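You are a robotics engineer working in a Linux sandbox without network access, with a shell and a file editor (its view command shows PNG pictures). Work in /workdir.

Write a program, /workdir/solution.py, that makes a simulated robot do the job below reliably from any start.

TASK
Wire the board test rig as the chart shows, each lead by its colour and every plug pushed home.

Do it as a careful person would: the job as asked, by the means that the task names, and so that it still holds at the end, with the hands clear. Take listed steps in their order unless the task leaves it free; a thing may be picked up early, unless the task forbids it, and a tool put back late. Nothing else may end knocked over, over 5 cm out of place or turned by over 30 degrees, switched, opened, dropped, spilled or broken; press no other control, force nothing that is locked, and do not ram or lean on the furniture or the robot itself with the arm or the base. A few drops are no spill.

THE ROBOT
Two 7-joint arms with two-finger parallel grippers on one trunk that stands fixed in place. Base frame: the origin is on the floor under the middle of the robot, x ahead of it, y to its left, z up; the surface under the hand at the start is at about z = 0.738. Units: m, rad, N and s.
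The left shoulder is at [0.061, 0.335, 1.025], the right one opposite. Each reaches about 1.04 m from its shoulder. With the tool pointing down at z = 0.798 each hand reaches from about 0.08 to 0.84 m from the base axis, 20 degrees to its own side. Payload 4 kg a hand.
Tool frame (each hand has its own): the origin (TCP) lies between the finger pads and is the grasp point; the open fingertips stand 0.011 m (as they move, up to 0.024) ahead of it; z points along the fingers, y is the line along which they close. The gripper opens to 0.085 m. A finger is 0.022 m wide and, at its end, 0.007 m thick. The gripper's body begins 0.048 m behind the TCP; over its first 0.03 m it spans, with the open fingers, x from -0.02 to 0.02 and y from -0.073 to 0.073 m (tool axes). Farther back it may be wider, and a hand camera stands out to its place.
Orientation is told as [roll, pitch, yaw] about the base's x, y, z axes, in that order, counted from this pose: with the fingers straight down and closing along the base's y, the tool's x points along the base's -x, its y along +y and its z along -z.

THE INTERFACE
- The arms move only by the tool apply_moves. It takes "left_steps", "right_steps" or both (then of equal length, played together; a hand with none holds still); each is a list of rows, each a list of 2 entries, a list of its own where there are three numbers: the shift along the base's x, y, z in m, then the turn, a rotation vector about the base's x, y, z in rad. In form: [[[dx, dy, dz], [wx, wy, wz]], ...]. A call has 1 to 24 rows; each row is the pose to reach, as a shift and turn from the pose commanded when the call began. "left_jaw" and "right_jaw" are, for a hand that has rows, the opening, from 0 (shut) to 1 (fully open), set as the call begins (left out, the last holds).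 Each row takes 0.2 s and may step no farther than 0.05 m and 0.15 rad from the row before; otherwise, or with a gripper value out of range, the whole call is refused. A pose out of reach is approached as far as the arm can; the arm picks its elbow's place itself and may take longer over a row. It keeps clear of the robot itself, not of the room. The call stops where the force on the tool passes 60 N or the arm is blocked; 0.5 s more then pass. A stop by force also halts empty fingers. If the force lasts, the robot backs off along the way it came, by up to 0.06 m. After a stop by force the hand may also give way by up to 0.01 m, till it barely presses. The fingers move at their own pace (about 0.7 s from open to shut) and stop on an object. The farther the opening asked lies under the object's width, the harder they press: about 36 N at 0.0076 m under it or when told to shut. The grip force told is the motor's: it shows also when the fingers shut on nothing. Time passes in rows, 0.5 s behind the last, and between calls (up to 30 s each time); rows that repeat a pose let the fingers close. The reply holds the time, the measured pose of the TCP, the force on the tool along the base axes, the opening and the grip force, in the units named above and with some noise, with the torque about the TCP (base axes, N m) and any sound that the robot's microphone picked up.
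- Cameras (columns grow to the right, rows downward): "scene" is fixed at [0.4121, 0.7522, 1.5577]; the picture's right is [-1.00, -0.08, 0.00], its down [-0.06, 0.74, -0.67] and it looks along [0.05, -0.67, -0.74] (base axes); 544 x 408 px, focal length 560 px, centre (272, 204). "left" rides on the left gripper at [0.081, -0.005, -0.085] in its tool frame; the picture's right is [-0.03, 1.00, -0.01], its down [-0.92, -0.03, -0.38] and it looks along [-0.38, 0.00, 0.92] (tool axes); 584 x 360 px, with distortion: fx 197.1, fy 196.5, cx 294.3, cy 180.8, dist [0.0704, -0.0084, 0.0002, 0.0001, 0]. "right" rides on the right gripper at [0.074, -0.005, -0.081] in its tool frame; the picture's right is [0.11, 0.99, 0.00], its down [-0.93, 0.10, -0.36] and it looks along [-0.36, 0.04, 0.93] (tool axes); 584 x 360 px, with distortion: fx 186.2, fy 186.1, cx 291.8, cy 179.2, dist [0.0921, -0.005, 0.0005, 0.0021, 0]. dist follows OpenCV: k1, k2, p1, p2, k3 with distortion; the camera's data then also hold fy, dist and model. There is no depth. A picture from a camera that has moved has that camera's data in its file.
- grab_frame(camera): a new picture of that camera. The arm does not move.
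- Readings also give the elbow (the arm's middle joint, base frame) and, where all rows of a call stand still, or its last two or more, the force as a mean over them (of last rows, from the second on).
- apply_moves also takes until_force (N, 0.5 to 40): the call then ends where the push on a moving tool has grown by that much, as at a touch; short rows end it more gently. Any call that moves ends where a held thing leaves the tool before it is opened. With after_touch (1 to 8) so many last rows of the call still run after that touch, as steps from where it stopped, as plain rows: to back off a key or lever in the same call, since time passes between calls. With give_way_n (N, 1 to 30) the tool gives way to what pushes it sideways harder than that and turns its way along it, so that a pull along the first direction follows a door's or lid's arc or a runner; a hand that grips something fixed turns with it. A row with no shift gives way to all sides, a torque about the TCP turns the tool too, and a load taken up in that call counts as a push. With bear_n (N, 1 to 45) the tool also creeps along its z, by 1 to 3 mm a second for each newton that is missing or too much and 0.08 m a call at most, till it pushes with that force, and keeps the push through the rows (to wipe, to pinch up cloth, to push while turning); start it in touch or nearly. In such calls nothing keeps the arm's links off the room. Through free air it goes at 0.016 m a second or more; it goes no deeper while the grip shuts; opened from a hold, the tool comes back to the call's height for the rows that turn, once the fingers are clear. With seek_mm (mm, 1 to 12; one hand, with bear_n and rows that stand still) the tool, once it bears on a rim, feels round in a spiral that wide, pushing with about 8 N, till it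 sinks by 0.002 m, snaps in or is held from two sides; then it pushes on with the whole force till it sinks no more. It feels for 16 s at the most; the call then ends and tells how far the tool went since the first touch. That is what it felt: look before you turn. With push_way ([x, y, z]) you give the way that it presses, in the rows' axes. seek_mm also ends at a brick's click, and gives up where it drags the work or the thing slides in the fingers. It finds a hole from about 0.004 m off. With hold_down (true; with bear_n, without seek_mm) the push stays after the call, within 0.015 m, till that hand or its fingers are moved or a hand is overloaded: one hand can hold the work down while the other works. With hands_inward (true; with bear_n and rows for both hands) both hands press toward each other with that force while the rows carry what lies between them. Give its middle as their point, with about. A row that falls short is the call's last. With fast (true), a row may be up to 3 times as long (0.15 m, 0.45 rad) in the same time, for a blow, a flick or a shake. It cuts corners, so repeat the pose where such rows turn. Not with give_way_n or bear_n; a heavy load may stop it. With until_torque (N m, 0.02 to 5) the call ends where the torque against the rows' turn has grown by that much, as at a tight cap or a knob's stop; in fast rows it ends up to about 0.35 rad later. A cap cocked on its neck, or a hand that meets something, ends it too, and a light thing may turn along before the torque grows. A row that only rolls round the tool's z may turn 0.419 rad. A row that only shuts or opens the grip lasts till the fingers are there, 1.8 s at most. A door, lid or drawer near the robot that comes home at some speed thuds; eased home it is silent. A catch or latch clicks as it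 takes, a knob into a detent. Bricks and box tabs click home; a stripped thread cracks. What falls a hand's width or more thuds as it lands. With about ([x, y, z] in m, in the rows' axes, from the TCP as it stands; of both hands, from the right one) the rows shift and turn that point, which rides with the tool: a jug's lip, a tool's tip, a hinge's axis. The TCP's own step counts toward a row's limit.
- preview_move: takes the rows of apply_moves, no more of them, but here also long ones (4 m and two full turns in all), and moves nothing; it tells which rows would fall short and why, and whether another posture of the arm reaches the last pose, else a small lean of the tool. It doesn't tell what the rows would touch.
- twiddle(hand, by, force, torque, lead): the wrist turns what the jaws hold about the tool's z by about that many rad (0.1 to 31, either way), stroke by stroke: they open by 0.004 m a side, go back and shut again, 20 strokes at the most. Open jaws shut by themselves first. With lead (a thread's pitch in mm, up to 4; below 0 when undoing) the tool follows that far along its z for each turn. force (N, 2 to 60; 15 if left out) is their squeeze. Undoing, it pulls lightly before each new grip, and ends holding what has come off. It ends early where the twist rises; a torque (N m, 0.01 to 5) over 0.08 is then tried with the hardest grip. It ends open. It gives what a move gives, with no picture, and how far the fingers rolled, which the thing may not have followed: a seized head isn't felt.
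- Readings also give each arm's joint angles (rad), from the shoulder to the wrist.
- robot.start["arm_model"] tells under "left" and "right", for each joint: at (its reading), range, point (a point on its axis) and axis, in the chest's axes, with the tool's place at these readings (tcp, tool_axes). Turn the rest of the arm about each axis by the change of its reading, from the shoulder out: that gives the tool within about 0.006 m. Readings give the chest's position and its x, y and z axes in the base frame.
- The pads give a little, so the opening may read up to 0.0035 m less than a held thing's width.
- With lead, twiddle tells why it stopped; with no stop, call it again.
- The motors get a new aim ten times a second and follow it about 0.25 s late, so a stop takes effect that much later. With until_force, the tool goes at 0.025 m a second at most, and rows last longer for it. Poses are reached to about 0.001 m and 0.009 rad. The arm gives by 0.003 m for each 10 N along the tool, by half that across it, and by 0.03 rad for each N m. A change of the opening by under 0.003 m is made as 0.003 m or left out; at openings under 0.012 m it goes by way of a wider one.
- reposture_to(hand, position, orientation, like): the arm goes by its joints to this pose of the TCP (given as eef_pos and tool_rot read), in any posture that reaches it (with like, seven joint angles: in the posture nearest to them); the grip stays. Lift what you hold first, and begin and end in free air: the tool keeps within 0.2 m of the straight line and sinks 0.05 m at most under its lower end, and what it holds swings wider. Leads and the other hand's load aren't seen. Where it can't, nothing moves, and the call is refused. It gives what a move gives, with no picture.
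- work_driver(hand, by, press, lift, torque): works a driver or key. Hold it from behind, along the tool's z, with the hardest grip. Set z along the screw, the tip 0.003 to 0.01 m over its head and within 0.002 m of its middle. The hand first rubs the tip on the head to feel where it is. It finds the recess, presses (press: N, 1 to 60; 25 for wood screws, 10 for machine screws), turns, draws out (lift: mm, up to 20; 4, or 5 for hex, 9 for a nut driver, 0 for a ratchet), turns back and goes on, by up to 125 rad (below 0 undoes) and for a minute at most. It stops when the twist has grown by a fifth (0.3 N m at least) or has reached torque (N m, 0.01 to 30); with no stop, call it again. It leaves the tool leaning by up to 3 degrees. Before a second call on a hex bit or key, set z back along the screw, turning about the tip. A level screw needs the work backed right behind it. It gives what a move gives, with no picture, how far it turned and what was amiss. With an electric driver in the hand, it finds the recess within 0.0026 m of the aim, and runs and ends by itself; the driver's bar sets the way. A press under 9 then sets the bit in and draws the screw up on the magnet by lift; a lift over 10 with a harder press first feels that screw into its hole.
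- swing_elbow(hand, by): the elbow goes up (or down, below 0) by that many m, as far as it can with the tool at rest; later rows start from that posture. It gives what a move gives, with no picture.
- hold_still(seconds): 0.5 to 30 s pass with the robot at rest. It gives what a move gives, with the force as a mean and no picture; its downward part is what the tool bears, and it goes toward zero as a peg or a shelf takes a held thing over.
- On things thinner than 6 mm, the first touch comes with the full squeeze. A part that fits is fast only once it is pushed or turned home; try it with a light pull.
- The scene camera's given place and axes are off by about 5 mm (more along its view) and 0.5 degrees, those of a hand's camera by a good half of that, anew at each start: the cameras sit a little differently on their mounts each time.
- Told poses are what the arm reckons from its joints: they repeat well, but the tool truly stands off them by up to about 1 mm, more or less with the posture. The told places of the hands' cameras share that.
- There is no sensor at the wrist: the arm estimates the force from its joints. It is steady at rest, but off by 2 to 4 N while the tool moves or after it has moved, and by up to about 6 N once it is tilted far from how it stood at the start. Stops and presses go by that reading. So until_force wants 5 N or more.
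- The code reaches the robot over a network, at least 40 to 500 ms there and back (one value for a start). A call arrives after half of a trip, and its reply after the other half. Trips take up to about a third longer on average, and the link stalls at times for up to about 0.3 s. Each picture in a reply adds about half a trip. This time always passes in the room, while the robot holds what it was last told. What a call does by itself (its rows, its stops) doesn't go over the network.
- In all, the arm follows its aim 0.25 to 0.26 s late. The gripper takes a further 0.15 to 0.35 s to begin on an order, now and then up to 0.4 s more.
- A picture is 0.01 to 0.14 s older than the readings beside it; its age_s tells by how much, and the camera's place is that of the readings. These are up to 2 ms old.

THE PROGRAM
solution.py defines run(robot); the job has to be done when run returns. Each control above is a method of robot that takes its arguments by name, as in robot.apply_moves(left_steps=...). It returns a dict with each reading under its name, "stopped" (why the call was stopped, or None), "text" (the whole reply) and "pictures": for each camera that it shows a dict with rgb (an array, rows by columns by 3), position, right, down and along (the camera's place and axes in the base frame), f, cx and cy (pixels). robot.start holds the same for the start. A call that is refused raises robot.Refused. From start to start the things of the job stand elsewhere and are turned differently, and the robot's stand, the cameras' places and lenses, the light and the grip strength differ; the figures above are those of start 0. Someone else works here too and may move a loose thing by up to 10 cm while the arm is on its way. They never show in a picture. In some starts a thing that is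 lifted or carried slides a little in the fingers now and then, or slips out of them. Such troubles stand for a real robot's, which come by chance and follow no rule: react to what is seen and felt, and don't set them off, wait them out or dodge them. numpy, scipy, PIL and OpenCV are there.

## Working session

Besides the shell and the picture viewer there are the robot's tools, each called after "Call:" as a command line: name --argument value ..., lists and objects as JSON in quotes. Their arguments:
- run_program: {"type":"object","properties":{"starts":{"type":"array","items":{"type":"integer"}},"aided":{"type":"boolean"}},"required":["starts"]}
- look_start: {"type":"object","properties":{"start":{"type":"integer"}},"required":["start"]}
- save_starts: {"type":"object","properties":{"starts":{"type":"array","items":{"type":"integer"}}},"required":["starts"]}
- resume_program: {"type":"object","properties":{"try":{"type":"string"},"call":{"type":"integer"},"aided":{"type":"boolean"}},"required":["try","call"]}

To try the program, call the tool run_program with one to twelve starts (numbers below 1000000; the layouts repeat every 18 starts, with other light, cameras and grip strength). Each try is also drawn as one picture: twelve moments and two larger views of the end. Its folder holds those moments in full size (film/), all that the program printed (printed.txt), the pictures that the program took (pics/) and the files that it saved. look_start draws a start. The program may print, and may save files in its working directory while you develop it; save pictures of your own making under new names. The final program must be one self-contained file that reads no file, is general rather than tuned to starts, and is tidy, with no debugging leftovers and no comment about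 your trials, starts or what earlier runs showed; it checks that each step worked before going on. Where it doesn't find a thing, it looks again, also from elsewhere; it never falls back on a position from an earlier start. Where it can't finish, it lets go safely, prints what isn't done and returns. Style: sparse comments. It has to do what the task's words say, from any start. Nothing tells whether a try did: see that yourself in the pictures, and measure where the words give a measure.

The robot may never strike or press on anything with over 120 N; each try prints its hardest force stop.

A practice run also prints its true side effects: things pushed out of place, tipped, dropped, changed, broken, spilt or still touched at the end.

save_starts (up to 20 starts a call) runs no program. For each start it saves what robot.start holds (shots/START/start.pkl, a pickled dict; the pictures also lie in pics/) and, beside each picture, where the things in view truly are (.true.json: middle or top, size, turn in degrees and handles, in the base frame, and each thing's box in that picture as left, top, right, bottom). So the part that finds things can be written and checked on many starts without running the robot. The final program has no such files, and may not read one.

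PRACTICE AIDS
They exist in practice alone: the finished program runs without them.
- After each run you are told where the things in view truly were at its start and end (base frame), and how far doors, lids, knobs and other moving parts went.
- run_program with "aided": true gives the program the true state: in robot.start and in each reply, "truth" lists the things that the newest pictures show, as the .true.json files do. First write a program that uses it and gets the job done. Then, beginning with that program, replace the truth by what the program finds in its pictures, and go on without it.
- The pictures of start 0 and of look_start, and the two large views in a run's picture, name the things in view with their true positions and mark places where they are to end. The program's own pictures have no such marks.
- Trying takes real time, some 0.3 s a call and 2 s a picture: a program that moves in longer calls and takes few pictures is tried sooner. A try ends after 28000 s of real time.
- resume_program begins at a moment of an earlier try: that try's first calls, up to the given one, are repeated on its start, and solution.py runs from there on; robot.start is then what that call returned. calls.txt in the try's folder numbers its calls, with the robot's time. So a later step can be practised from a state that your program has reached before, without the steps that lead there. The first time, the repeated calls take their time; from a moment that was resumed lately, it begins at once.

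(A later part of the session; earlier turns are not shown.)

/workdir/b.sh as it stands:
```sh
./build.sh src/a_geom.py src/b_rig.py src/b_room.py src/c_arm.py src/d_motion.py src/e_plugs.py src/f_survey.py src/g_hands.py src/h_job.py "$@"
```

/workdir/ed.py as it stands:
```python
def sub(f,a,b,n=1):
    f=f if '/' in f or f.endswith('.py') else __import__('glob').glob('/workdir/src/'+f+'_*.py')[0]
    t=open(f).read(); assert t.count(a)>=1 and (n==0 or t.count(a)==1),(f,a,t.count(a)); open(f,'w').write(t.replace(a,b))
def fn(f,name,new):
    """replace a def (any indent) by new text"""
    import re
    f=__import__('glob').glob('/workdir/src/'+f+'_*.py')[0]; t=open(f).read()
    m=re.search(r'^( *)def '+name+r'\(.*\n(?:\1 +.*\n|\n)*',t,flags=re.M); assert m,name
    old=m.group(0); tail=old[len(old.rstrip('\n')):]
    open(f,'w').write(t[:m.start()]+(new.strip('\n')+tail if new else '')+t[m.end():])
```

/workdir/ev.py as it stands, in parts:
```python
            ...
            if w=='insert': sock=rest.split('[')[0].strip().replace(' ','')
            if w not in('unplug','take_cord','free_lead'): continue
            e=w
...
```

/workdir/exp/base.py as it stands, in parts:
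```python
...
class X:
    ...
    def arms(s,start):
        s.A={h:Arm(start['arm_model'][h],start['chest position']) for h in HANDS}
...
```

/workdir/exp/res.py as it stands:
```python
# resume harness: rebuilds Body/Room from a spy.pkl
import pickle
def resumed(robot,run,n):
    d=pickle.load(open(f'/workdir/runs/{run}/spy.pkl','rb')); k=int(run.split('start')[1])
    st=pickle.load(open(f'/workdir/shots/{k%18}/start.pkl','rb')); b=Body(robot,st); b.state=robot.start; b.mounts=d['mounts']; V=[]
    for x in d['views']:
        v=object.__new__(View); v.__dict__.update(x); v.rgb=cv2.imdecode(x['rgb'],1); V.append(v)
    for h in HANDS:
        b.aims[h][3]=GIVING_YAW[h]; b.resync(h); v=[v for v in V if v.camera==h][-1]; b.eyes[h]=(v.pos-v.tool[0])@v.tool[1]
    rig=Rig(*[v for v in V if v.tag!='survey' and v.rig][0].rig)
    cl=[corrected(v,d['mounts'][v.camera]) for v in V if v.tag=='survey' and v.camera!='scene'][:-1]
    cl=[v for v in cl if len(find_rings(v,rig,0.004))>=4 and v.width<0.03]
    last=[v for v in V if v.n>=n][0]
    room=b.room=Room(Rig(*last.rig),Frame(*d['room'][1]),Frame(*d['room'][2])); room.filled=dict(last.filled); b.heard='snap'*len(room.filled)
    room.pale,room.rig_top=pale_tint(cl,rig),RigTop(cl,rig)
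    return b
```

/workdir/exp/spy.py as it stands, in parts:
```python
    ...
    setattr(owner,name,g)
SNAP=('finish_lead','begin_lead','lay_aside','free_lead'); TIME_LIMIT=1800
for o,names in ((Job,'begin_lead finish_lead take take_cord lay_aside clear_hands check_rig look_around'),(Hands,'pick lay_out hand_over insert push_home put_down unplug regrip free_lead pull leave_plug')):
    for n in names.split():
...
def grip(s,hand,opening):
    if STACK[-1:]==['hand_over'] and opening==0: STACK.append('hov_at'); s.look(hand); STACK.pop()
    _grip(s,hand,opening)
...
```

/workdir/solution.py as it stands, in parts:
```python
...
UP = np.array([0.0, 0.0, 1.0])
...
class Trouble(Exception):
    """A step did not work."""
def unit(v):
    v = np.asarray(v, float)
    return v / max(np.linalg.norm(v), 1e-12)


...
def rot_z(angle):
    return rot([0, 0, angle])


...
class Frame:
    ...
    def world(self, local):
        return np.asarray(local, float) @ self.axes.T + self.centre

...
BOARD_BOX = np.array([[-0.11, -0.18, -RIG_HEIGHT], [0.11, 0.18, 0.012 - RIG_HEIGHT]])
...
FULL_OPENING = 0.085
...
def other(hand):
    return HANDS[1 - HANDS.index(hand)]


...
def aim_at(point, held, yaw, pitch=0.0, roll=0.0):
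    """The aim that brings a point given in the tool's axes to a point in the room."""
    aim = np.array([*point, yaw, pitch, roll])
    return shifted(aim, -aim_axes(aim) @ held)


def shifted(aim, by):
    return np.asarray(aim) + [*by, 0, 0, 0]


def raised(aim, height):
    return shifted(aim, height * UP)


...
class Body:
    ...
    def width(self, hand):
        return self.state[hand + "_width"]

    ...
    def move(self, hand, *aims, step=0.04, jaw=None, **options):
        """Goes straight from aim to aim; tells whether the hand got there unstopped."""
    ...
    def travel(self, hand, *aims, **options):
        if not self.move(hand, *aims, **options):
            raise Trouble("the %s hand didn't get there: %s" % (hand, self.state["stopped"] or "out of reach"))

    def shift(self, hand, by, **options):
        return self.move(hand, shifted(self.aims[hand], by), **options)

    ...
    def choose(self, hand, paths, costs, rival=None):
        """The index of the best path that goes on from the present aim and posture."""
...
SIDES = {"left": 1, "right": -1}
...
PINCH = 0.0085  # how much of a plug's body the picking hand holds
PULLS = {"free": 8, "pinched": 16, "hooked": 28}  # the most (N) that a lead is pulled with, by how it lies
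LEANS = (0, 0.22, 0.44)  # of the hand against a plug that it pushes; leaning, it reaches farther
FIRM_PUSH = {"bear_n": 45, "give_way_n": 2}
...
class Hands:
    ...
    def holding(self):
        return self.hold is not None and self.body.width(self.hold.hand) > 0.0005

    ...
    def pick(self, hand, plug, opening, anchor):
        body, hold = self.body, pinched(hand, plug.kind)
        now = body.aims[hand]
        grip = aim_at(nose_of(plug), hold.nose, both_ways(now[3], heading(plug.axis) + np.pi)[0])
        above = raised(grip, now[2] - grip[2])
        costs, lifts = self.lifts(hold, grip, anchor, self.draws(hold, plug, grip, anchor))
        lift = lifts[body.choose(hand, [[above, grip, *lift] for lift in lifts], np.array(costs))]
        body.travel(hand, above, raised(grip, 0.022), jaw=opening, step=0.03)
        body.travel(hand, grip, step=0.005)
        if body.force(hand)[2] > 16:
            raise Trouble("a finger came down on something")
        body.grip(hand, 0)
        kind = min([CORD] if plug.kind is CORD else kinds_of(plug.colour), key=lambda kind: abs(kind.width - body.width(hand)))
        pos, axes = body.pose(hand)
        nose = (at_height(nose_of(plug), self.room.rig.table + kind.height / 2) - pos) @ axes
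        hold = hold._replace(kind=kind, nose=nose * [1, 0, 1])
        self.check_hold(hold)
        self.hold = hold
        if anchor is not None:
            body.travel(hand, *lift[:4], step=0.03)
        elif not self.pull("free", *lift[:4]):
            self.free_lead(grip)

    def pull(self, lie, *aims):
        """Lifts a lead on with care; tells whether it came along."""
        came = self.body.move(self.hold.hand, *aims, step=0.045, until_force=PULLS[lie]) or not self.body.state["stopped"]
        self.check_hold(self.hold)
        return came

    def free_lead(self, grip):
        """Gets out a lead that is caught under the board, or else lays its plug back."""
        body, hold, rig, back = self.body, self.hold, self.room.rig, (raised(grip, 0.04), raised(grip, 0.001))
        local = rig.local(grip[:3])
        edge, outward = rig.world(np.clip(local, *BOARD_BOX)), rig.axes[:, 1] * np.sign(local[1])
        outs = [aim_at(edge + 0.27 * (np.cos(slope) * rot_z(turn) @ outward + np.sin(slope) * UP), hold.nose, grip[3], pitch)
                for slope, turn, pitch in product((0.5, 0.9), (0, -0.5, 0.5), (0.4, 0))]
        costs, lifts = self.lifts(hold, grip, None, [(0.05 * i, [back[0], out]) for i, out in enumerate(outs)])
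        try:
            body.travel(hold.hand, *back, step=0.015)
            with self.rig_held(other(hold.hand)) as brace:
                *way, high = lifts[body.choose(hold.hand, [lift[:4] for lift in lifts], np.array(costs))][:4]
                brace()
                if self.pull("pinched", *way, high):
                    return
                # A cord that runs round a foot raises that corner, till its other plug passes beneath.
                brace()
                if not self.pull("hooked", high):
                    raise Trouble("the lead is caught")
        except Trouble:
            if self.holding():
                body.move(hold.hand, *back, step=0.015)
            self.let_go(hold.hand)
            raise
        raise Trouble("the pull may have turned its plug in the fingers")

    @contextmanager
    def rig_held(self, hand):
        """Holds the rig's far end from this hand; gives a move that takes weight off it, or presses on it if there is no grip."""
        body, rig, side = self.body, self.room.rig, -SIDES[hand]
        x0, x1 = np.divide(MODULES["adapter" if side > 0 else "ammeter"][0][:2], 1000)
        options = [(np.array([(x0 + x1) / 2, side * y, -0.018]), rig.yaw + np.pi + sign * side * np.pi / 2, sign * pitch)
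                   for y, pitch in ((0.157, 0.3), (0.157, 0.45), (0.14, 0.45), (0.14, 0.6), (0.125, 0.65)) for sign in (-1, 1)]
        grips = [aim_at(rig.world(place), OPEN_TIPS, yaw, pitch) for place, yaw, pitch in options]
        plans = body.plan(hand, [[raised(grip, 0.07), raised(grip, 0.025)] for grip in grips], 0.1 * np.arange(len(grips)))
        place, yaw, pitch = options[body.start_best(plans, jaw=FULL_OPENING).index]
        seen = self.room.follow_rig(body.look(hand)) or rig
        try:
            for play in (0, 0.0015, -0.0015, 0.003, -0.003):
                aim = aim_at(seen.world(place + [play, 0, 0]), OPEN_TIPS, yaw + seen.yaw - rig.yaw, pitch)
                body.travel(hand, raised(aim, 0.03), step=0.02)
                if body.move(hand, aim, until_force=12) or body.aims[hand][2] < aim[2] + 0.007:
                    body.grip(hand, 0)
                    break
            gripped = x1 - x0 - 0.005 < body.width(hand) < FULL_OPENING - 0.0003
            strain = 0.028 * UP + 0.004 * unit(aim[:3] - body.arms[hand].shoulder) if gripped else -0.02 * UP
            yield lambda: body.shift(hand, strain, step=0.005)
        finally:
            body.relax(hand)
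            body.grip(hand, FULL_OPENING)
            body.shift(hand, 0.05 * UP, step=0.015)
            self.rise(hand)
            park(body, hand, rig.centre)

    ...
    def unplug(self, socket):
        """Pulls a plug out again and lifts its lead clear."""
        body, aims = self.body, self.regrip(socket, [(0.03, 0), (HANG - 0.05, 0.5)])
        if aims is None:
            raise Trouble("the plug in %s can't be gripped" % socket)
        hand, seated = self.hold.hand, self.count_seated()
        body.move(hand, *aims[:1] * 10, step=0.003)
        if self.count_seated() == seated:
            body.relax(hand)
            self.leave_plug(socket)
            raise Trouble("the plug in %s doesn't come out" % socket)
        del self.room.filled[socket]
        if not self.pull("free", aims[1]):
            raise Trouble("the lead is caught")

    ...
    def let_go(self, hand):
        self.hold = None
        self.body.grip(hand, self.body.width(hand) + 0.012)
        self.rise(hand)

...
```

View /workdir/tmp/a.png

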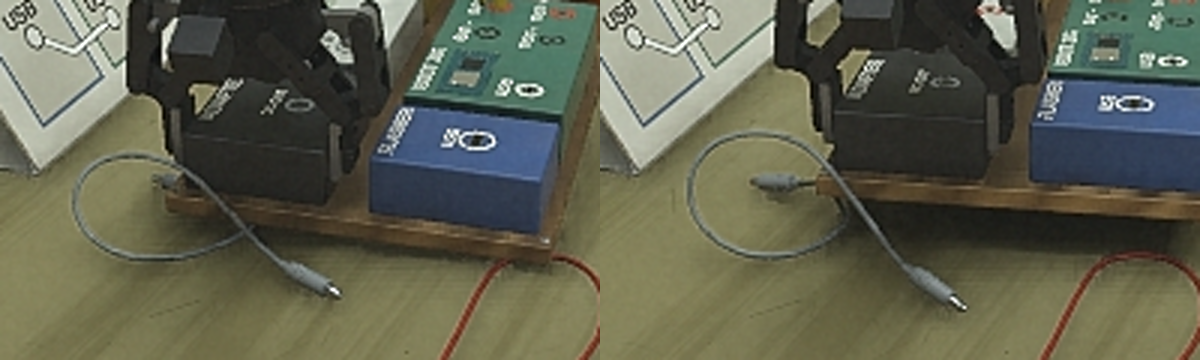

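```bash
cd /workdir
cat > tmp/e.py <<'E'
from ed import *
sub('g','''PULLS = {"free": 8, "pinched": 16, "hooked": 28}  # the most (N) that a lead is pulled with, by how it lies
''','''LIGHT_PULL, FIRM_PULL = 7, 16  # N; the rig has to be held against the firm one
''')
sub('g','''        elif not self.pull("free", *lift[:4]):
            self.free_lead(grip)''','''        elif not self.pull(LIGHT_PULL, *lift[:4]):
            self.free_lead(grip)''')
sub('g','''self.pull("free", aims[1])''','''self.pull(LIGHT_PULL, aims[1])''')
sub('g','def pull(self, lie, *aims):','def pull(self, force, *aims):')
sub('g','until_force=PULLS[lie])','until_force=force)')
fn('g','free_lead','''
    def free_lead(self, grip):
        """Gets out a lead that is caught under the board, or else lays its plug back."""
        body, hold, rig, back = self.body, self.hold, self.room.rig, (raised(grip, 0.04), raised(grip, 0.013))
        local, helper = rig.local(grip[:3]), other(hold.hand)
        edge, outward = rig.world(np.clip(local, *BOARD_BOX)), rig.axes[:, 1] * SIDES[hold.hand]
        outs = [aim_at(edge + 0.27 * (np.cos(slope) * rot_z(turn) @ outward + np.sin(slope) * UP), hold.nose, grip[3], pitch)
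                for slope, turn, pitch in product((0.5, 0.9), (0, -0.5, 0.5), (0.4, 0))]
        costs, lifts = self.lifts(hold, grip, None, [(0.05 * i, [back[0], out]) for i, out in enumerate(outs)])
        came = False
        try:
            body.travel(hold.hand, *back, step=0.015)
            with self.rig_held(helper, SIDES[hold.hand]) as gripped:
                lift = lifts[body.choose(hold.hand, [lift[:4] for lift in lifts], np.array(costs))]
                body.shift(helper, 0.003 * outward + 0.022 * UP if gripped else -0.018 * UP, step=0.005)
                came = self.pull(FIRM_PULL, *lift[:4])
        finally:
            if not came:
                if self.holding():
                    body.move(hold.hand, *back, step=0.015)
                self.let_go(hold.hand)
        if not came:
            self.step_rig(hold.hand, -np.copysign(0.04, local[0]) * rig.axes[:, 0])
            raise Trouble("its cord ran round a foot of the rig")

    def step_rig(self, hand, by):
        """Lifts this hand's end of the rig over whatever lies beneath, and sets it down a little aside."""
        start = None
        with self.rig_held(hand, SIDES[hand]) as gripped:
            start = self.body.aims[hand]
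            if gripped:
                self.body.move(hand, raised(start, 0.024), shifted(start, by + 0.024 * UP), shifted(start, by - 0.008 * UP), step=0.003)
'''.replace("        start = None\n",""))
sub('g','''    def rig_held(self, hand):
        """Holds the rig's far end from this hand; gives a move that takes weight off it, or presses on it if there is no grip."""
        body, rig, side = self.body, self.room.rig, -SIDES[hand]
''','''    def rig_held(self, hand, side):
        """Holds one end of the rig by the module that the fingers can span; tells whether they got round it."""
        body, rig = self.body, self.room.rig
''')
sub('g','''        options = [(np.array([(x0 + x1) / 2, side * y, -0.018]), rig.yaw + np.pi + sign * side * np.pi / 2, sign * pitch)
                   for y, pitch in ((0.157, 0.3), (0.157, 0.45), (0.14, 0.45), (0.14, 0.6), (0.125, 0.65)) for sign in (-1, 1)]
''','''        reaches = [(0.155, 0)] * (side == SIDES[hand]) + [(0.157, 0.3), (0.157, 0.45), (0.14, 0.45), (0.14, 0.6), (0.125, 0.65)]
        options = [(np.array([(x0 + x1) / 2, side * y, -0.018]), rig.yaw + np.pi + sign * side * np.pi / 2, sign * pitch)
                   for y, pitch in reaches for sign in (-1, 1)]
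''')
sub('g','''            gripped = x1 - x0 - 0.005 < body.width(hand) < FULL_OPENING - 0.0003
            strain = 0.028 * UP + 0.004 * unit(aim[:3] - body.arms[hand].shoulder) if gripped else -0.02 * UP
            yield lambda: body.shift(hand, strain, step=0.005)
''','''            yield x1 - x0 - 0.005 < body.width(hand) < FULL_OPENING - 0.0003
''')
sub('exp/spy.py','regrip free_lead','regrip step_rig free_lead')
sub('ev.py',"('unplug','take_cord','free_lead')","('unplug','take_cord','free_lead','step_rig')")
sub('ev.py','''SH=[''','''SH=[("laid out anew","RELAY"),("ran round a foot","foot"),("heard coming out","POPPED"),("Not done","NOTDONE"),''')
E
PYTHONPATH=. python3 tmp/e.py && bash b.sh exp/spy.py && python3 -c "import ast;ast.parse(open('solution.py').read())"
```

```text
(no output)
```

Call:
run_program --starts '[70,62,65,71,61,58,66,68]'

```text
start 70: the program ran to its end; ended at 1379 s after 564 calls; force stops 0; side effects: none; picture: runs/037_start70/film.png
truly, at the start (base frame, m): grey test lead middle [0.62, 0.265, 0.749]; grey barrel plug middle [0.596, 0.37, 0.751], turned 5.0 degrees; grey barrel plug middle [0.635, 0.37, 0.751], turned -178.0 degrees; red test lead middle [0.374, 0.283, 0.749]; red banana plug middle [0.337, 0.386, 0.751], turned 11.0 degrees; red banana plug middle [0.377, 0.394, 0.751], turned -169.0 degrees; yellow test lead middle [0.461, 0.17, 0.748]; yellow banana plug middle [0.393, 0.257, 0.751], turned 25.0 degrees; yellow banana plug middle [0.429, 0.276, 0.751], turned -147.0 degrees; black test lead middle [0.548, -0.229, 0.749]; black banana plug middle [0.645, -0.177, 0.751], turned -76.0 degrees; black banana plug middle [0.654, -0.216, 0.751], turned 105.0 degrees; blue test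 lead middle [0.673, -0.344, 0.75]; blue banana plug middle [0.77, -0.285, 0.751], turned 140.0 degrees; blue banana plug middle [0.74, -0.281, 0.751], turned 133.0 degrees; green test lead middle [0.495, -0.375, 0.749]
truly, at the end (base frame, m): grey test lead middle [0.515, 0.203, 0.829]; grey barrel plug middle [0.57, 0.184, 0.804], turned -110.0 degrees; grey barrel plug middle [0.539, 0.263, 0.805], turned -55.0 degrees; red test lead middle [0.644, 0.102, 0.817]; red banana plug middle [0.589, 0.145, 0.801], turned 47.0 degrees; red banana plug middle [0.633, 0.054, 0.801], turned 5.0 degrees; yellow test lead middle [0.586, 0.014, 0.848]; yellow banana plug middle [0.651, 0.016, 0.801], turned 25.0 degrees; yellow banana plug middle [0.536, 0.07, 0.801], turned 129.0 degrees; black test lead middle [0.562, 0.106, 0.835]; black banana plug middle [0.517, 0.11, 0.801], turned 178.0 degrees; black banana plug middle [0.608, 0.105, 0.801], turned 151.0 degrees; blue test lead middle [0.5, -0.005, 0.817]; blue banana plug middle [0.541, -0.037, 0.801], turned 142.0 degrees; blue banana plug middle [0.498, 0.052, 0.801], turned -14.0 degrees; green test lead middle [0.518, 0.044, 0.813]
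476 grey lead: its cord ran round a foot of the rig. 
2 setbacks, 1379 s sim, 3387 s real

start 62: the program ran to its end; ended at 1298 s after 493 calls; force stops 0; side effects: none; picture: runs/037_start62/film.png
truly, at the start (base frame, m): grey test lead middle [0.662, 0.046, 0.735]; grey barrel plug middle [0.627, 0.139, 0.737], turned -69.0 degrees; grey barrel plug middle [0.655, 0.138, 0.736], turned -131.0 degrees; red test lead middle [0.546, 0.182, 0.735]; red banana plug middle [0.498, 0.255, 0.736], turned 4.0 degrees; red banana plug middle [0.504, 0.295, 0.736], turned -163.0 degrees; yellow test lead middle [0.601, 0.246, 0.734]; yellow banana plug middle [0.55, 0.357, 0.736], turned 5.0 degrees; yellow banana plug middle [0.655, 0.347, 0.736], turned -175.0 degrees; black test lead middle [0.511, -0.357, 0.735]; black banana plug middle [0.608, -0.34, 0.736], turned 148.0 degrees; black banana plug middle [0.59, -0.388, 0.736], turned -156.0 degrees; blue test lead middle [0.455, -0.384, 0.736]; blue banana plug middle [0.521, -0.393, 0.737], turned 52.0 degrees; blue banana plug middle [0.572, -0.416, 0.737], turned 154.0 degrees; green test lead middle [0.48, -0.508, 0.734]
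truly, at the end (base frame, m): grey test lead middle [0.628, -0.065, 0.818]; grey barrel plug middle [0.631, -0.087, 0.79], turned -21.0 degrees; grey barrel plug middle [0.65, -0.005, 0.79], turned -142.0 degrees; red test lead middle [0.574, -0.181, 0.809]; red banana plug middle [0.625, -0.13, 0.786], turned 158.0 degrees; red banana plug middle [0.61, -0.23, 0.786], turned -48.0 degrees; yellow test lead middle [0.614, -0.204, 0.826]; yellow banana plug middle [0.539, -0.162, 0.786], turned -110.0 degrees; yellow banana plug middle [0.604, -0.272, 0.786], turned -44.0 degrees; black test lead middle [0.542, -0.147, 0.805]; black banana plug middle [0.546, -0.118, 0.786], turned 112.0 degrees; black banana plug middle [0.618, -0.174, 0.786], turned 69.0 degrees; blue test lead middle [0.494, -0.218, 0.798]; blue banana plug middle [0.498, -0.156, 0.786], turned -144.0 degrees; blue banana plug middle [0.483, -0.254, 0.786], turned 86.0 degrees; green test lead middle [0.471, -0.163, 0.804]
423 red lead: no plug lies free. 
2 setbacks, 1298 s sim, 2848 s real

start 65: the program ran to its end; ended at 1366 s after 542 calls; force stops 0; side effects: none; picture: runs/037_start65/film.png
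truly, at the start (base frame, m): grey test lead middle [0.508, 0.271, 0.735]; grey barrel plug middle [0.532, 0.367, 0.737], turned -11.0 degrees; grey barrel plug middle [0.544, 0.372, 0.737], turned 169.0 degrees; red test lead middle [0.367, 0.253, 0.735]; red banana plug middle [0.361, 0.347, 0.737], turned -154.0 degrees; red banana plug middle [0.402, 0.339, 0.737], turned -69.0 degrees; yellow test lead middle [0.463, 0.286, 0.735]; yellow banana plug middle [0.434, 0.393, 0.737], turned 5.0 degrees; yellow banana plug middle [0.474, 0.396, 0.737], turned -176.0 degrees; black test lead middle [0.369, -0.231, 0.735]; black banana plug middle [0.482, -0.246, 0.737], turned -114.0 degrees; black banana plug middle [0.454, -0.288, 0.737], turned 83.0 degrees; blue test lead middle [0.329, -0.322, 0.734]; blue banana plug middle [0.427, -0.313, 0.737], turned -97.0 degrees; blue banana plug middle [0.445, -0.354, 0.737], turned 79.0 degrees; green test lead middle [0.347, -0.33, 0.738]
truly, at the end (base frame, m): grey test lead middle [0.511, 0.277, 0.736]; grey barrel plug middle [0.542, 0.379, 0.737], turned -11.0 degrees; grey barrel plug middle [0.555, 0.367, 0.737], turned 166.0 degrees; red test lead middle [0.505, -0.066, 0.805]; red banana plug middle [0.456, -0.064, 0.787], turned -44.0 degrees; red banana plug middle [0.491, 0.031, 0.787], turned -157.0 degrees; yellow test lead middle [0.452, -0.047, 0.808]; yellow banana plug middle [0.441, -0.103, 0.787], turned -28.0 degrees; yellow banana plug middle [0.4, 0.017, 0.787], turned 120.0 degrees; black test lead middle [0.486, 0.03, 0.807]; black banana plug middle [0.415, 0.059, 0.787], turned 143.0 degrees; black banana plug middle [0.475, -0.01, 0.787], turned 167.0 degrees; blue test lead middle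 [0.356, -0.029, 0.8]; blue banana plug middle [0.361, 0.032, 0.787], turned -106.0 degrees; blue banana plug middle [0.327, -0.061, 0.787], turned 125.0 degrees; green test lead middle [0.364, 0.008, 0.804]
542 Not done: the grey lead isn't in DC OUT and DC IN. 
11 setbacks, 1366 s sim, 2717 s real

start 71: the program ran to its end; ended at 1589 s after 664 calls; force stops 0; side effects: none; picture: runs/037_start71/film.png
truly, at the start (base frame, m): grey test lead middle [0.475, 0.371, 0.736]; grey barrel plug middle [0.487, 0.434, 0.737], turned 135.0 degrees; grey barrel plug middle [0.48, 0.49, 0.737], turned -28.0 degrees; red test lead middle [0.29, 0.317, 0.735]; red banana plug middle [0.304, 0.402, 0.737], turned -4.0 degrees; red banana plug middle [0.287, 0.439, 0.737], turned -9.0 degrees; yellow test lead middle [0.442, 0.25, 0.734]; yellow banana plug middle [0.404, 0.354, 0.737], turned 2.0 degrees; yellow banana plug middle [0.443, 0.361, 0.737], turned -81.0 degrees; black test lead middle [0.361, -0.193, 0.735]; black banana plug middle [0.448, -0.201, 0.737], turned -114.0 degrees; black banana plug middle [0.478, -0.231, 0.737], turned 72.0 degrees; blue test lead middle [0.38, -0.285, 0.735]; blue banana plug middle [0.486, -0.265, 0.737], turned -86.0 degrees; blue banana plug middle [0.489, -0.305, 0.737], turned 95.0 degrees; green test lead middle [0.259, -0.366, 0.735]
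truly, at the end (base frame, m): grey test lead middle [0.427, 0.187, 0.807]; grey barrel plug middle [0.463, 0.235, 0.79], turned -53.0 degrees; grey barrel plug middle [0.465, 0.151, 0.79], turned 165.0 degrees; red test lead middle [0.511, 0.019, 0.832]; red banana plug middle [0.469, 0.107, 0.786], turned 26.0 degrees; red banana plug middle [0.479, 0.006, 0.786], turned 118.0 degrees; yellow test lead middle [0.415, 0.009, 0.827]; yellow banana plug middle [0.483, -0.036, 0.786], turned -9.0 degrees; yellow banana plug middle [0.394, 0.055, 0.786], turned -80.0 degrees; black test lead middle [0.389, 0.078, 0.8]; black banana plug middle [0.39, 0.099, 0.787], turned 5.0 degrees; black banana plug middle [0.474, 0.063, 0.786], turned 157.0 degrees; blue test lead middle [0.358, 0.026, 0.809]; blue banana plug middle [0.352, 0.051, 0.786], turned -133.0 degrees; blue banana plug middle [0.362, -0.047, 0.786], turned -91.0 degrees; green test lead middle [0.378, 0.024, 0.818]
588 red lead: no plug lies free. 
7 setbacks, 1589 s sim, 3601 s real

start 61: the program ran to its end; ended at 1428 s after 574 calls; force stops 0; side effects: none; picture: runs/037_start61/film.png
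truly, at the start (base frame, m): grey test lead middle [0.55, 0.32, 0.752]; grey barrel plug middle [0.548, 0.427, 0.755], turned -11.0 degrees; grey barrel plug middle [0.588, 0.42, 0.755], turned 172.0 degrees; red test lead middle [0.334, 0.319, 0.754]; red banana plug middle [0.283, 0.408, 0.755], turned 28.0 degrees; red banana plug middle [0.301, 0.413, 0.755], turned -52.0 degrees; yellow test lead middle [0.366, 0.359, 0.753]; yellow banana plug middle [0.344, 0.467, 0.755], turned 3.0 degrees; yellow banana plug middle [0.384, 0.468, 0.755], turned -178.0 degrees; black test lead middle [0.414, -0.172, 0.753]; black banana plug middle [0.517, -0.153, 0.755], turned -87.0 degrees; black banana plug middle [0.521, -0.193, 0.755], turned 96.0 degrees; blue test lead middle [0.306, -0.274, 0.751]; blue banana plug middle [0.406, -0.166, 0.755], turned 143.0 degrees; blue banana plug middle [0.393, -0.317, 0.755], turned 105.0 degrees; green test lead middle [0.459, -0.255, 0.753]
truly, at the end (base frame, m): grey test lead middle [0.522, 0.232, 0.842]; grey barrel plug middle [0.503, 0.179, 0.808], turned 28.0 degrees; grey barrel plug middle [0.53, 0.259, 0.808], turned -23.0 degrees; red test lead middle [0.523, 0.077, 0.824]; red banana plug middle [0.469, 0.038, 0.805], turned 33.0 degrees; red banana plug middle [0.493, 0.136, 0.805], turned 159.0 degrees; yellow test lead middle [0.459, 0.071, 0.831]; yellow banana plug middle [0.458, -0.003, 0.805], turned 21.0 degrees; yellow banana plug middle [0.405, 0.113, 0.805], turned 136.0 degrees; black test lead middle [0.489, 0.13, 0.821]; black banana plug middle [0.482, 0.093, 0.805], turned -154.0 degrees; black banana plug middle [0.415, 0.155, 0.805], turned -165.0 degrees; blue test lead middle [0.371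, 0.048, 0.82]; blue banana plug middle [0.34, 0.027, 0.805], turned 138.0 degrees; blue banana plug middle [0.364, 0.123, 0.805], turned 32.0 degrees; green test lead middle [0.378, 0.131, 0.832]
534 green lead: its second plug had to be laid out anew. 
4 setbacks, 1428 s sim, 3460 s real

start 58: the program ran to its end; ended at 1244 s after 489 calls; force stops 1, the hardest at 60 N; side effects: none; picture: runs/037_start58/film.png
truly, at the start (base frame, m): grey test lead middle [0.515, 0.337, 0.737]; grey barrel plug middle [0.545, 0.409, 0.739], turned -58.0 degrees; grey barrel plug middle [0.609, 0.415, 0.739], turned 143.0 degrees; red test lead middle [0.368, 0.308, 0.737]; red banana plug middle [0.36, 0.409, 0.739], turned -2.0 degrees; red banana plug middle [0.393, 0.421, 0.739], turned 175.0 degrees; yellow test lead middle [0.439, 0.357, 0.738]; yellow banana plug middle [0.439, 0.477, 0.739], turned -27.0 degrees; yellow banana plug middle [0.49, 0.442, 0.739], turned -32.0 degrees; black test lead middle [0.393, -0.217, 0.738]; black banana plug middle [0.513, -0.201, 0.739], turned -79.0 degrees; black banana plug middle [0.482, -0.257, 0.739], turned 84.0 degrees; blue test lead middle [0.278, -0.301, 0.737]; blue banana plug middle [0.379, -0.218, 0.74], turned 25.0 degrees; blue banana plug middle [0.368, -0.296, 0.739], turned 121.0 degrees; green test lead middle [0.442, -0.247, 0.741]
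truly, at the end (base frame, m): grey test lead middle [0.541, 0.171, 0.803]; grey barrel plug middle [0.522, 0.134, 0.793], turned -169.0 degrees; grey barrel plug middle [0.503, 0.217, 0.793], turned -55.0 degrees; red test lead middle [0.57, 0.048, 0.81]; red banana plug middle [0.562, -0.004, 0.789], turned -37.0 degrees; red banana plug middle [0.534, 0.092, 0.79], turned -113.0 degrees; yellow test lead middle [0.503, -0.038, 0.815]; yellow banana plug middle [0.469, 0.028, 0.789], turned -165.0 degrees; yellow banana plug middle [0.574, -0.045, 0.789], turned -1.0 degrees; black test lead middle [0.504, 0.07, 0.819]; black banana plug middle [0.546, 0.05, 0.789], turned 136.0 degrees; black banana plug middle [0.457, 0.07, 0.79], turned -66.0 degrees; blue test lead middle [0.476, -0.038, 0.805]; blue banana plug middle [0.457, -0.079, 0.789], turned 155.0 degrees; blue banana plug middle [0.429, 0.016, 0.789], turned 29.0 degrees; green test lead middle [0.394, 0.01, 0.824]
102 green lead: its second plug had to be laid out anew. 
2 setbacks, 1244 s sim, 2791 s real

start 66: the program ran to its end; ended at 1801 s after 703 calls; force stops 0; side effects: none; picture: runs/037_start66/film.png
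truly, at the start (base frame, m): grey test lead middle [0.578, 0.288, 0.744]; grey barrel plug middle [0.556, 0.357, 0.744], turned 18.0 degrees; grey barrel plug middle [0.504, 0.382, 0.744], turned 41.0 degrees; red test lead middle [0.324, 0.252, 0.742]; red banana plug middle [0.353, 0.371, 0.744], turned -11.0 degrees; red banana plug middle [0.366, 0.332, 0.744], turned 165.0 degrees; yellow test lead middle [0.438, 0.325, 0.742]; yellow banana plug middle [0.416, 0.449, 0.744], turned 27.0 degrees; yellow banana plug middle [0.445, 0.4, 0.744], turned -158.0 degrees; black test lead middle [0.365, -0.26, 0.742]; black banana plug middle [0.476, -0.276, 0.744], turned -102.0 degrees; black banana plug middle [0.459, -0.298, 0.744], turned 82.0 degrees; blue test lead middle [0.244, -0.374, 0.744]; blue banana plug middle [0.363, -0.367, 0.744], turned 116.0 degrees; blue banana plug middle [0.308, -0.373, 0.744], turned 139.0 degrees; green test lead middle [0.366, -0.494, 0.742]
truly, at the end (base frame, m): grey test lead middle [0.582, 0.07, 0.813]; grey barrel plug middle [0.524, 0.03, 0.798], turned -151.0 degrees; grey barrel plug middle [0.555, 0.108, 0.798], turned -123.0 degrees; red test lead middle [0.528, -0.079, 0.814]; red banana plug middle [0.48, -0.108, 0.794], turned -44.0 degrees; red banana plug middle [0.51, -0.012, 0.794], turned 127.0 degrees; yellow test lead middle [0.469, -0.084, 0.817]; yellow banana plug middle [0.467, -0.148, 0.794], turned -39.0 degrees; yellow banana plug middle [0.421, -0.03, 0.794], turned 0.0 degrees; black test lead middle [0.441, -0.075, 0.836]; black banana plug middle [0.434, 0.012, 0.794], turned -116.0 degrees; black banana plug middle [0.497, -0.054, 0.794], turned 175.0 degrees; blue test lead middle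 [0.355, -0.033, 0.807]; blue banana plug middle [0.351, -0.111, 0.794], turned 125.0 degrees; blue banana plug middle [0.381, -0.017, 0.794], turned -112.0 degrees; green test lead middle [0.361, -0.485, 0.742]
SystemError: time 
17 setbacks, 1801 s sim, 3620 s real

start 68: the program ran to its end; ended at 1343 s after 554 calls; force stops 0; side effects: none; picture: runs/037_start68/film.png
truly, at the start (base frame, m): grey test lead middle [0.591, 0.41, 0.738]; grey barrel plug middle [0.532, 0.512, 0.74], turned 27.0 degrees; grey barrel plug middle [0.59, 0.505, 0.74], turned -156.0 degrees; red test lead middle [0.384, 0.337, 0.738]; red banana plug middle [0.388, 0.451, 0.74], turned -3.0 degrees; red banana plug middle [0.404, 0.431, 0.74], turned -171.0 degrees; yellow test lead middle [0.389, 0.303, 0.739]; yellow banana plug middle [0.482, 0.402, 0.74], turned 129.0 degrees; yellow banana plug middle [0.456, 0.331, 0.74], turned 147.0 degrees; black test lead middle [0.535, -0.184, 0.737]; black banana plug middle [0.632, -0.153, 0.74], turned 115.0 degrees; black banana plug middle [0.644, -0.168, 0.74], turned 99.0 degrees; blue test lead middle [0.521, -0.141, 0.739]; blue banana plug middle [0.59, -0.235, 0.74], turned 55.0 degrees; blue banana plug middle [0.561, -0.23, 0.74], turned -148.0 degrees; green test lead middle [0.48, -0.334, 0.738]
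truly, at the end (base frame, m): grey test lead middle [0.625, 0.154, 0.808]; grey barrel plug middle [0.665, 0.227, 0.793], turned -61.0 degrees; red test lead middle [0.635, 0.094, 0.809]; red banana plug middle [0.642, 0.101, 0.79], turned 134.0 degrees; red banana plug middle [0.629, 0.001, 0.79], turned -147.0 degrees; yellow test lead middle [0.617, 0.028, 0.806]; yellow banana plug middle [0.623, -0.04, 0.79], turned -25.0 degrees; yellow banana plug middle [0.557, 0.068, 0.79], turned -38.0 degrees; black test lead middle [0.601, 0.108, 0.815]; black banana plug middle [0.636, 0.058, 0.79], turned 54.0 degrees; black banana plug middle [0.563, 0.112, 0.79], turned -44.0 degrees; blue test lead middle [0.471, 0.026, 0.804]; blue banana plug middle [0.502, -0.024, 0.79], turned 72.0 degrees; blue banana plug middle [0.515, 0.074, 0.79], turned 39.0 degrees; green test lead middle [0.526, 0.047, 0.808]; green banana plug middle [0.521, 0.118, 0.79], turned -83.0 degrees
481 black lead: no plug lies free. 
6 setbacks, 1343 s sim, 2938 s real
```

```bash
cd /workdir && wc -l src/*.py && python3 ev.py '037*' | cut -c1-220
```

```text
  116 src/a_geom.py
  205 src/b_rig.py
  125 src/b_room.py
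   69 src/c_arm.py
  361 src/d_motion.py
  225 src/e_plugs.py
   93 src/f_survey.py
  416 src/g_hands.py
  253 src/h_job.py
 1863 total
037_start58: 70:gren/badhold@pick 85:unplug 91:pop 102:gren/RELAY@leave_plug 383:rigNone None*3 

037_start61: 74:unplug 79:pop 91:whie/RELAY@leave_plug 133:caught 318:free_lead 381:take_cord 388:redd/NO1@pull 400:rig[-1.3  3.4] 1.0 421:rigNone None*2 458:take_cord 465:gren/NO1@pull 497:rigNone None 516:unplug 523:po

037_start62: 66:unplug 71:pop 82:gren/RELAY@leave_plug 294:free_lead 320:rig[-1.7  2.8] 1.0 348:rigNone None*2 422:take_cord 423:redd/NO1@take 

037_start65: 109:free_lead 134:rig[-3.7  2.1] 1.0 218:rigNone None*2 346:grey/badhold@pick 358:take_cord 359:gren/NO1@take 371:take_cord 372:gren/NO1@take 401:rigNone None 440:take_cord 441:grey/NO1@take 453:take_cord 45

037_start66: 122:unplug 128:pop 139:blue/RELAY@leave_plug 159:blue/badhold@pick 174:unplug 181:pop 192:blue/RELAY@leave_plug 288:gren/badhold@pick 305:blak/badhold@pick 323:whie/landed@pick 342:grey/badhold@pull 414:blak

037_start68: 223:redd/badhold@pick 288:take_cord 291:blak/refit@take 309:blak/badhold@pick 377:take_cord 384:redd/NO1@pull 446:rigNone None 458:take_cord 465:blak/NO1@pull 480:take_cord 481:blak/NO1@take 510:rigNone None

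037_start70: 271:free_lead 288:step_rig 290:rig[-2.7  4. ] 0.5 302:yelw/foot@step_rig 308:rig[13.5  8.4] -4.5 321:free_lead 401:rigNone None 446:free_lead 462:step_rig 464:rig[-5.   2.5] 1.5 474:thud 476:grey/foot@step_r

037_start71: 112:free_lead 129:yelw/badhold@pull 136:rig[-3.1  1.6] 1.0 175:unplug 181:pop 192:blue/RELAY@leave_plug 337:rigNone None 355:redd/badhold@pull 374:free_lead 401:rig[-3.9  0.6] 1.0 417:unplug 423:pop 434:yelw
```

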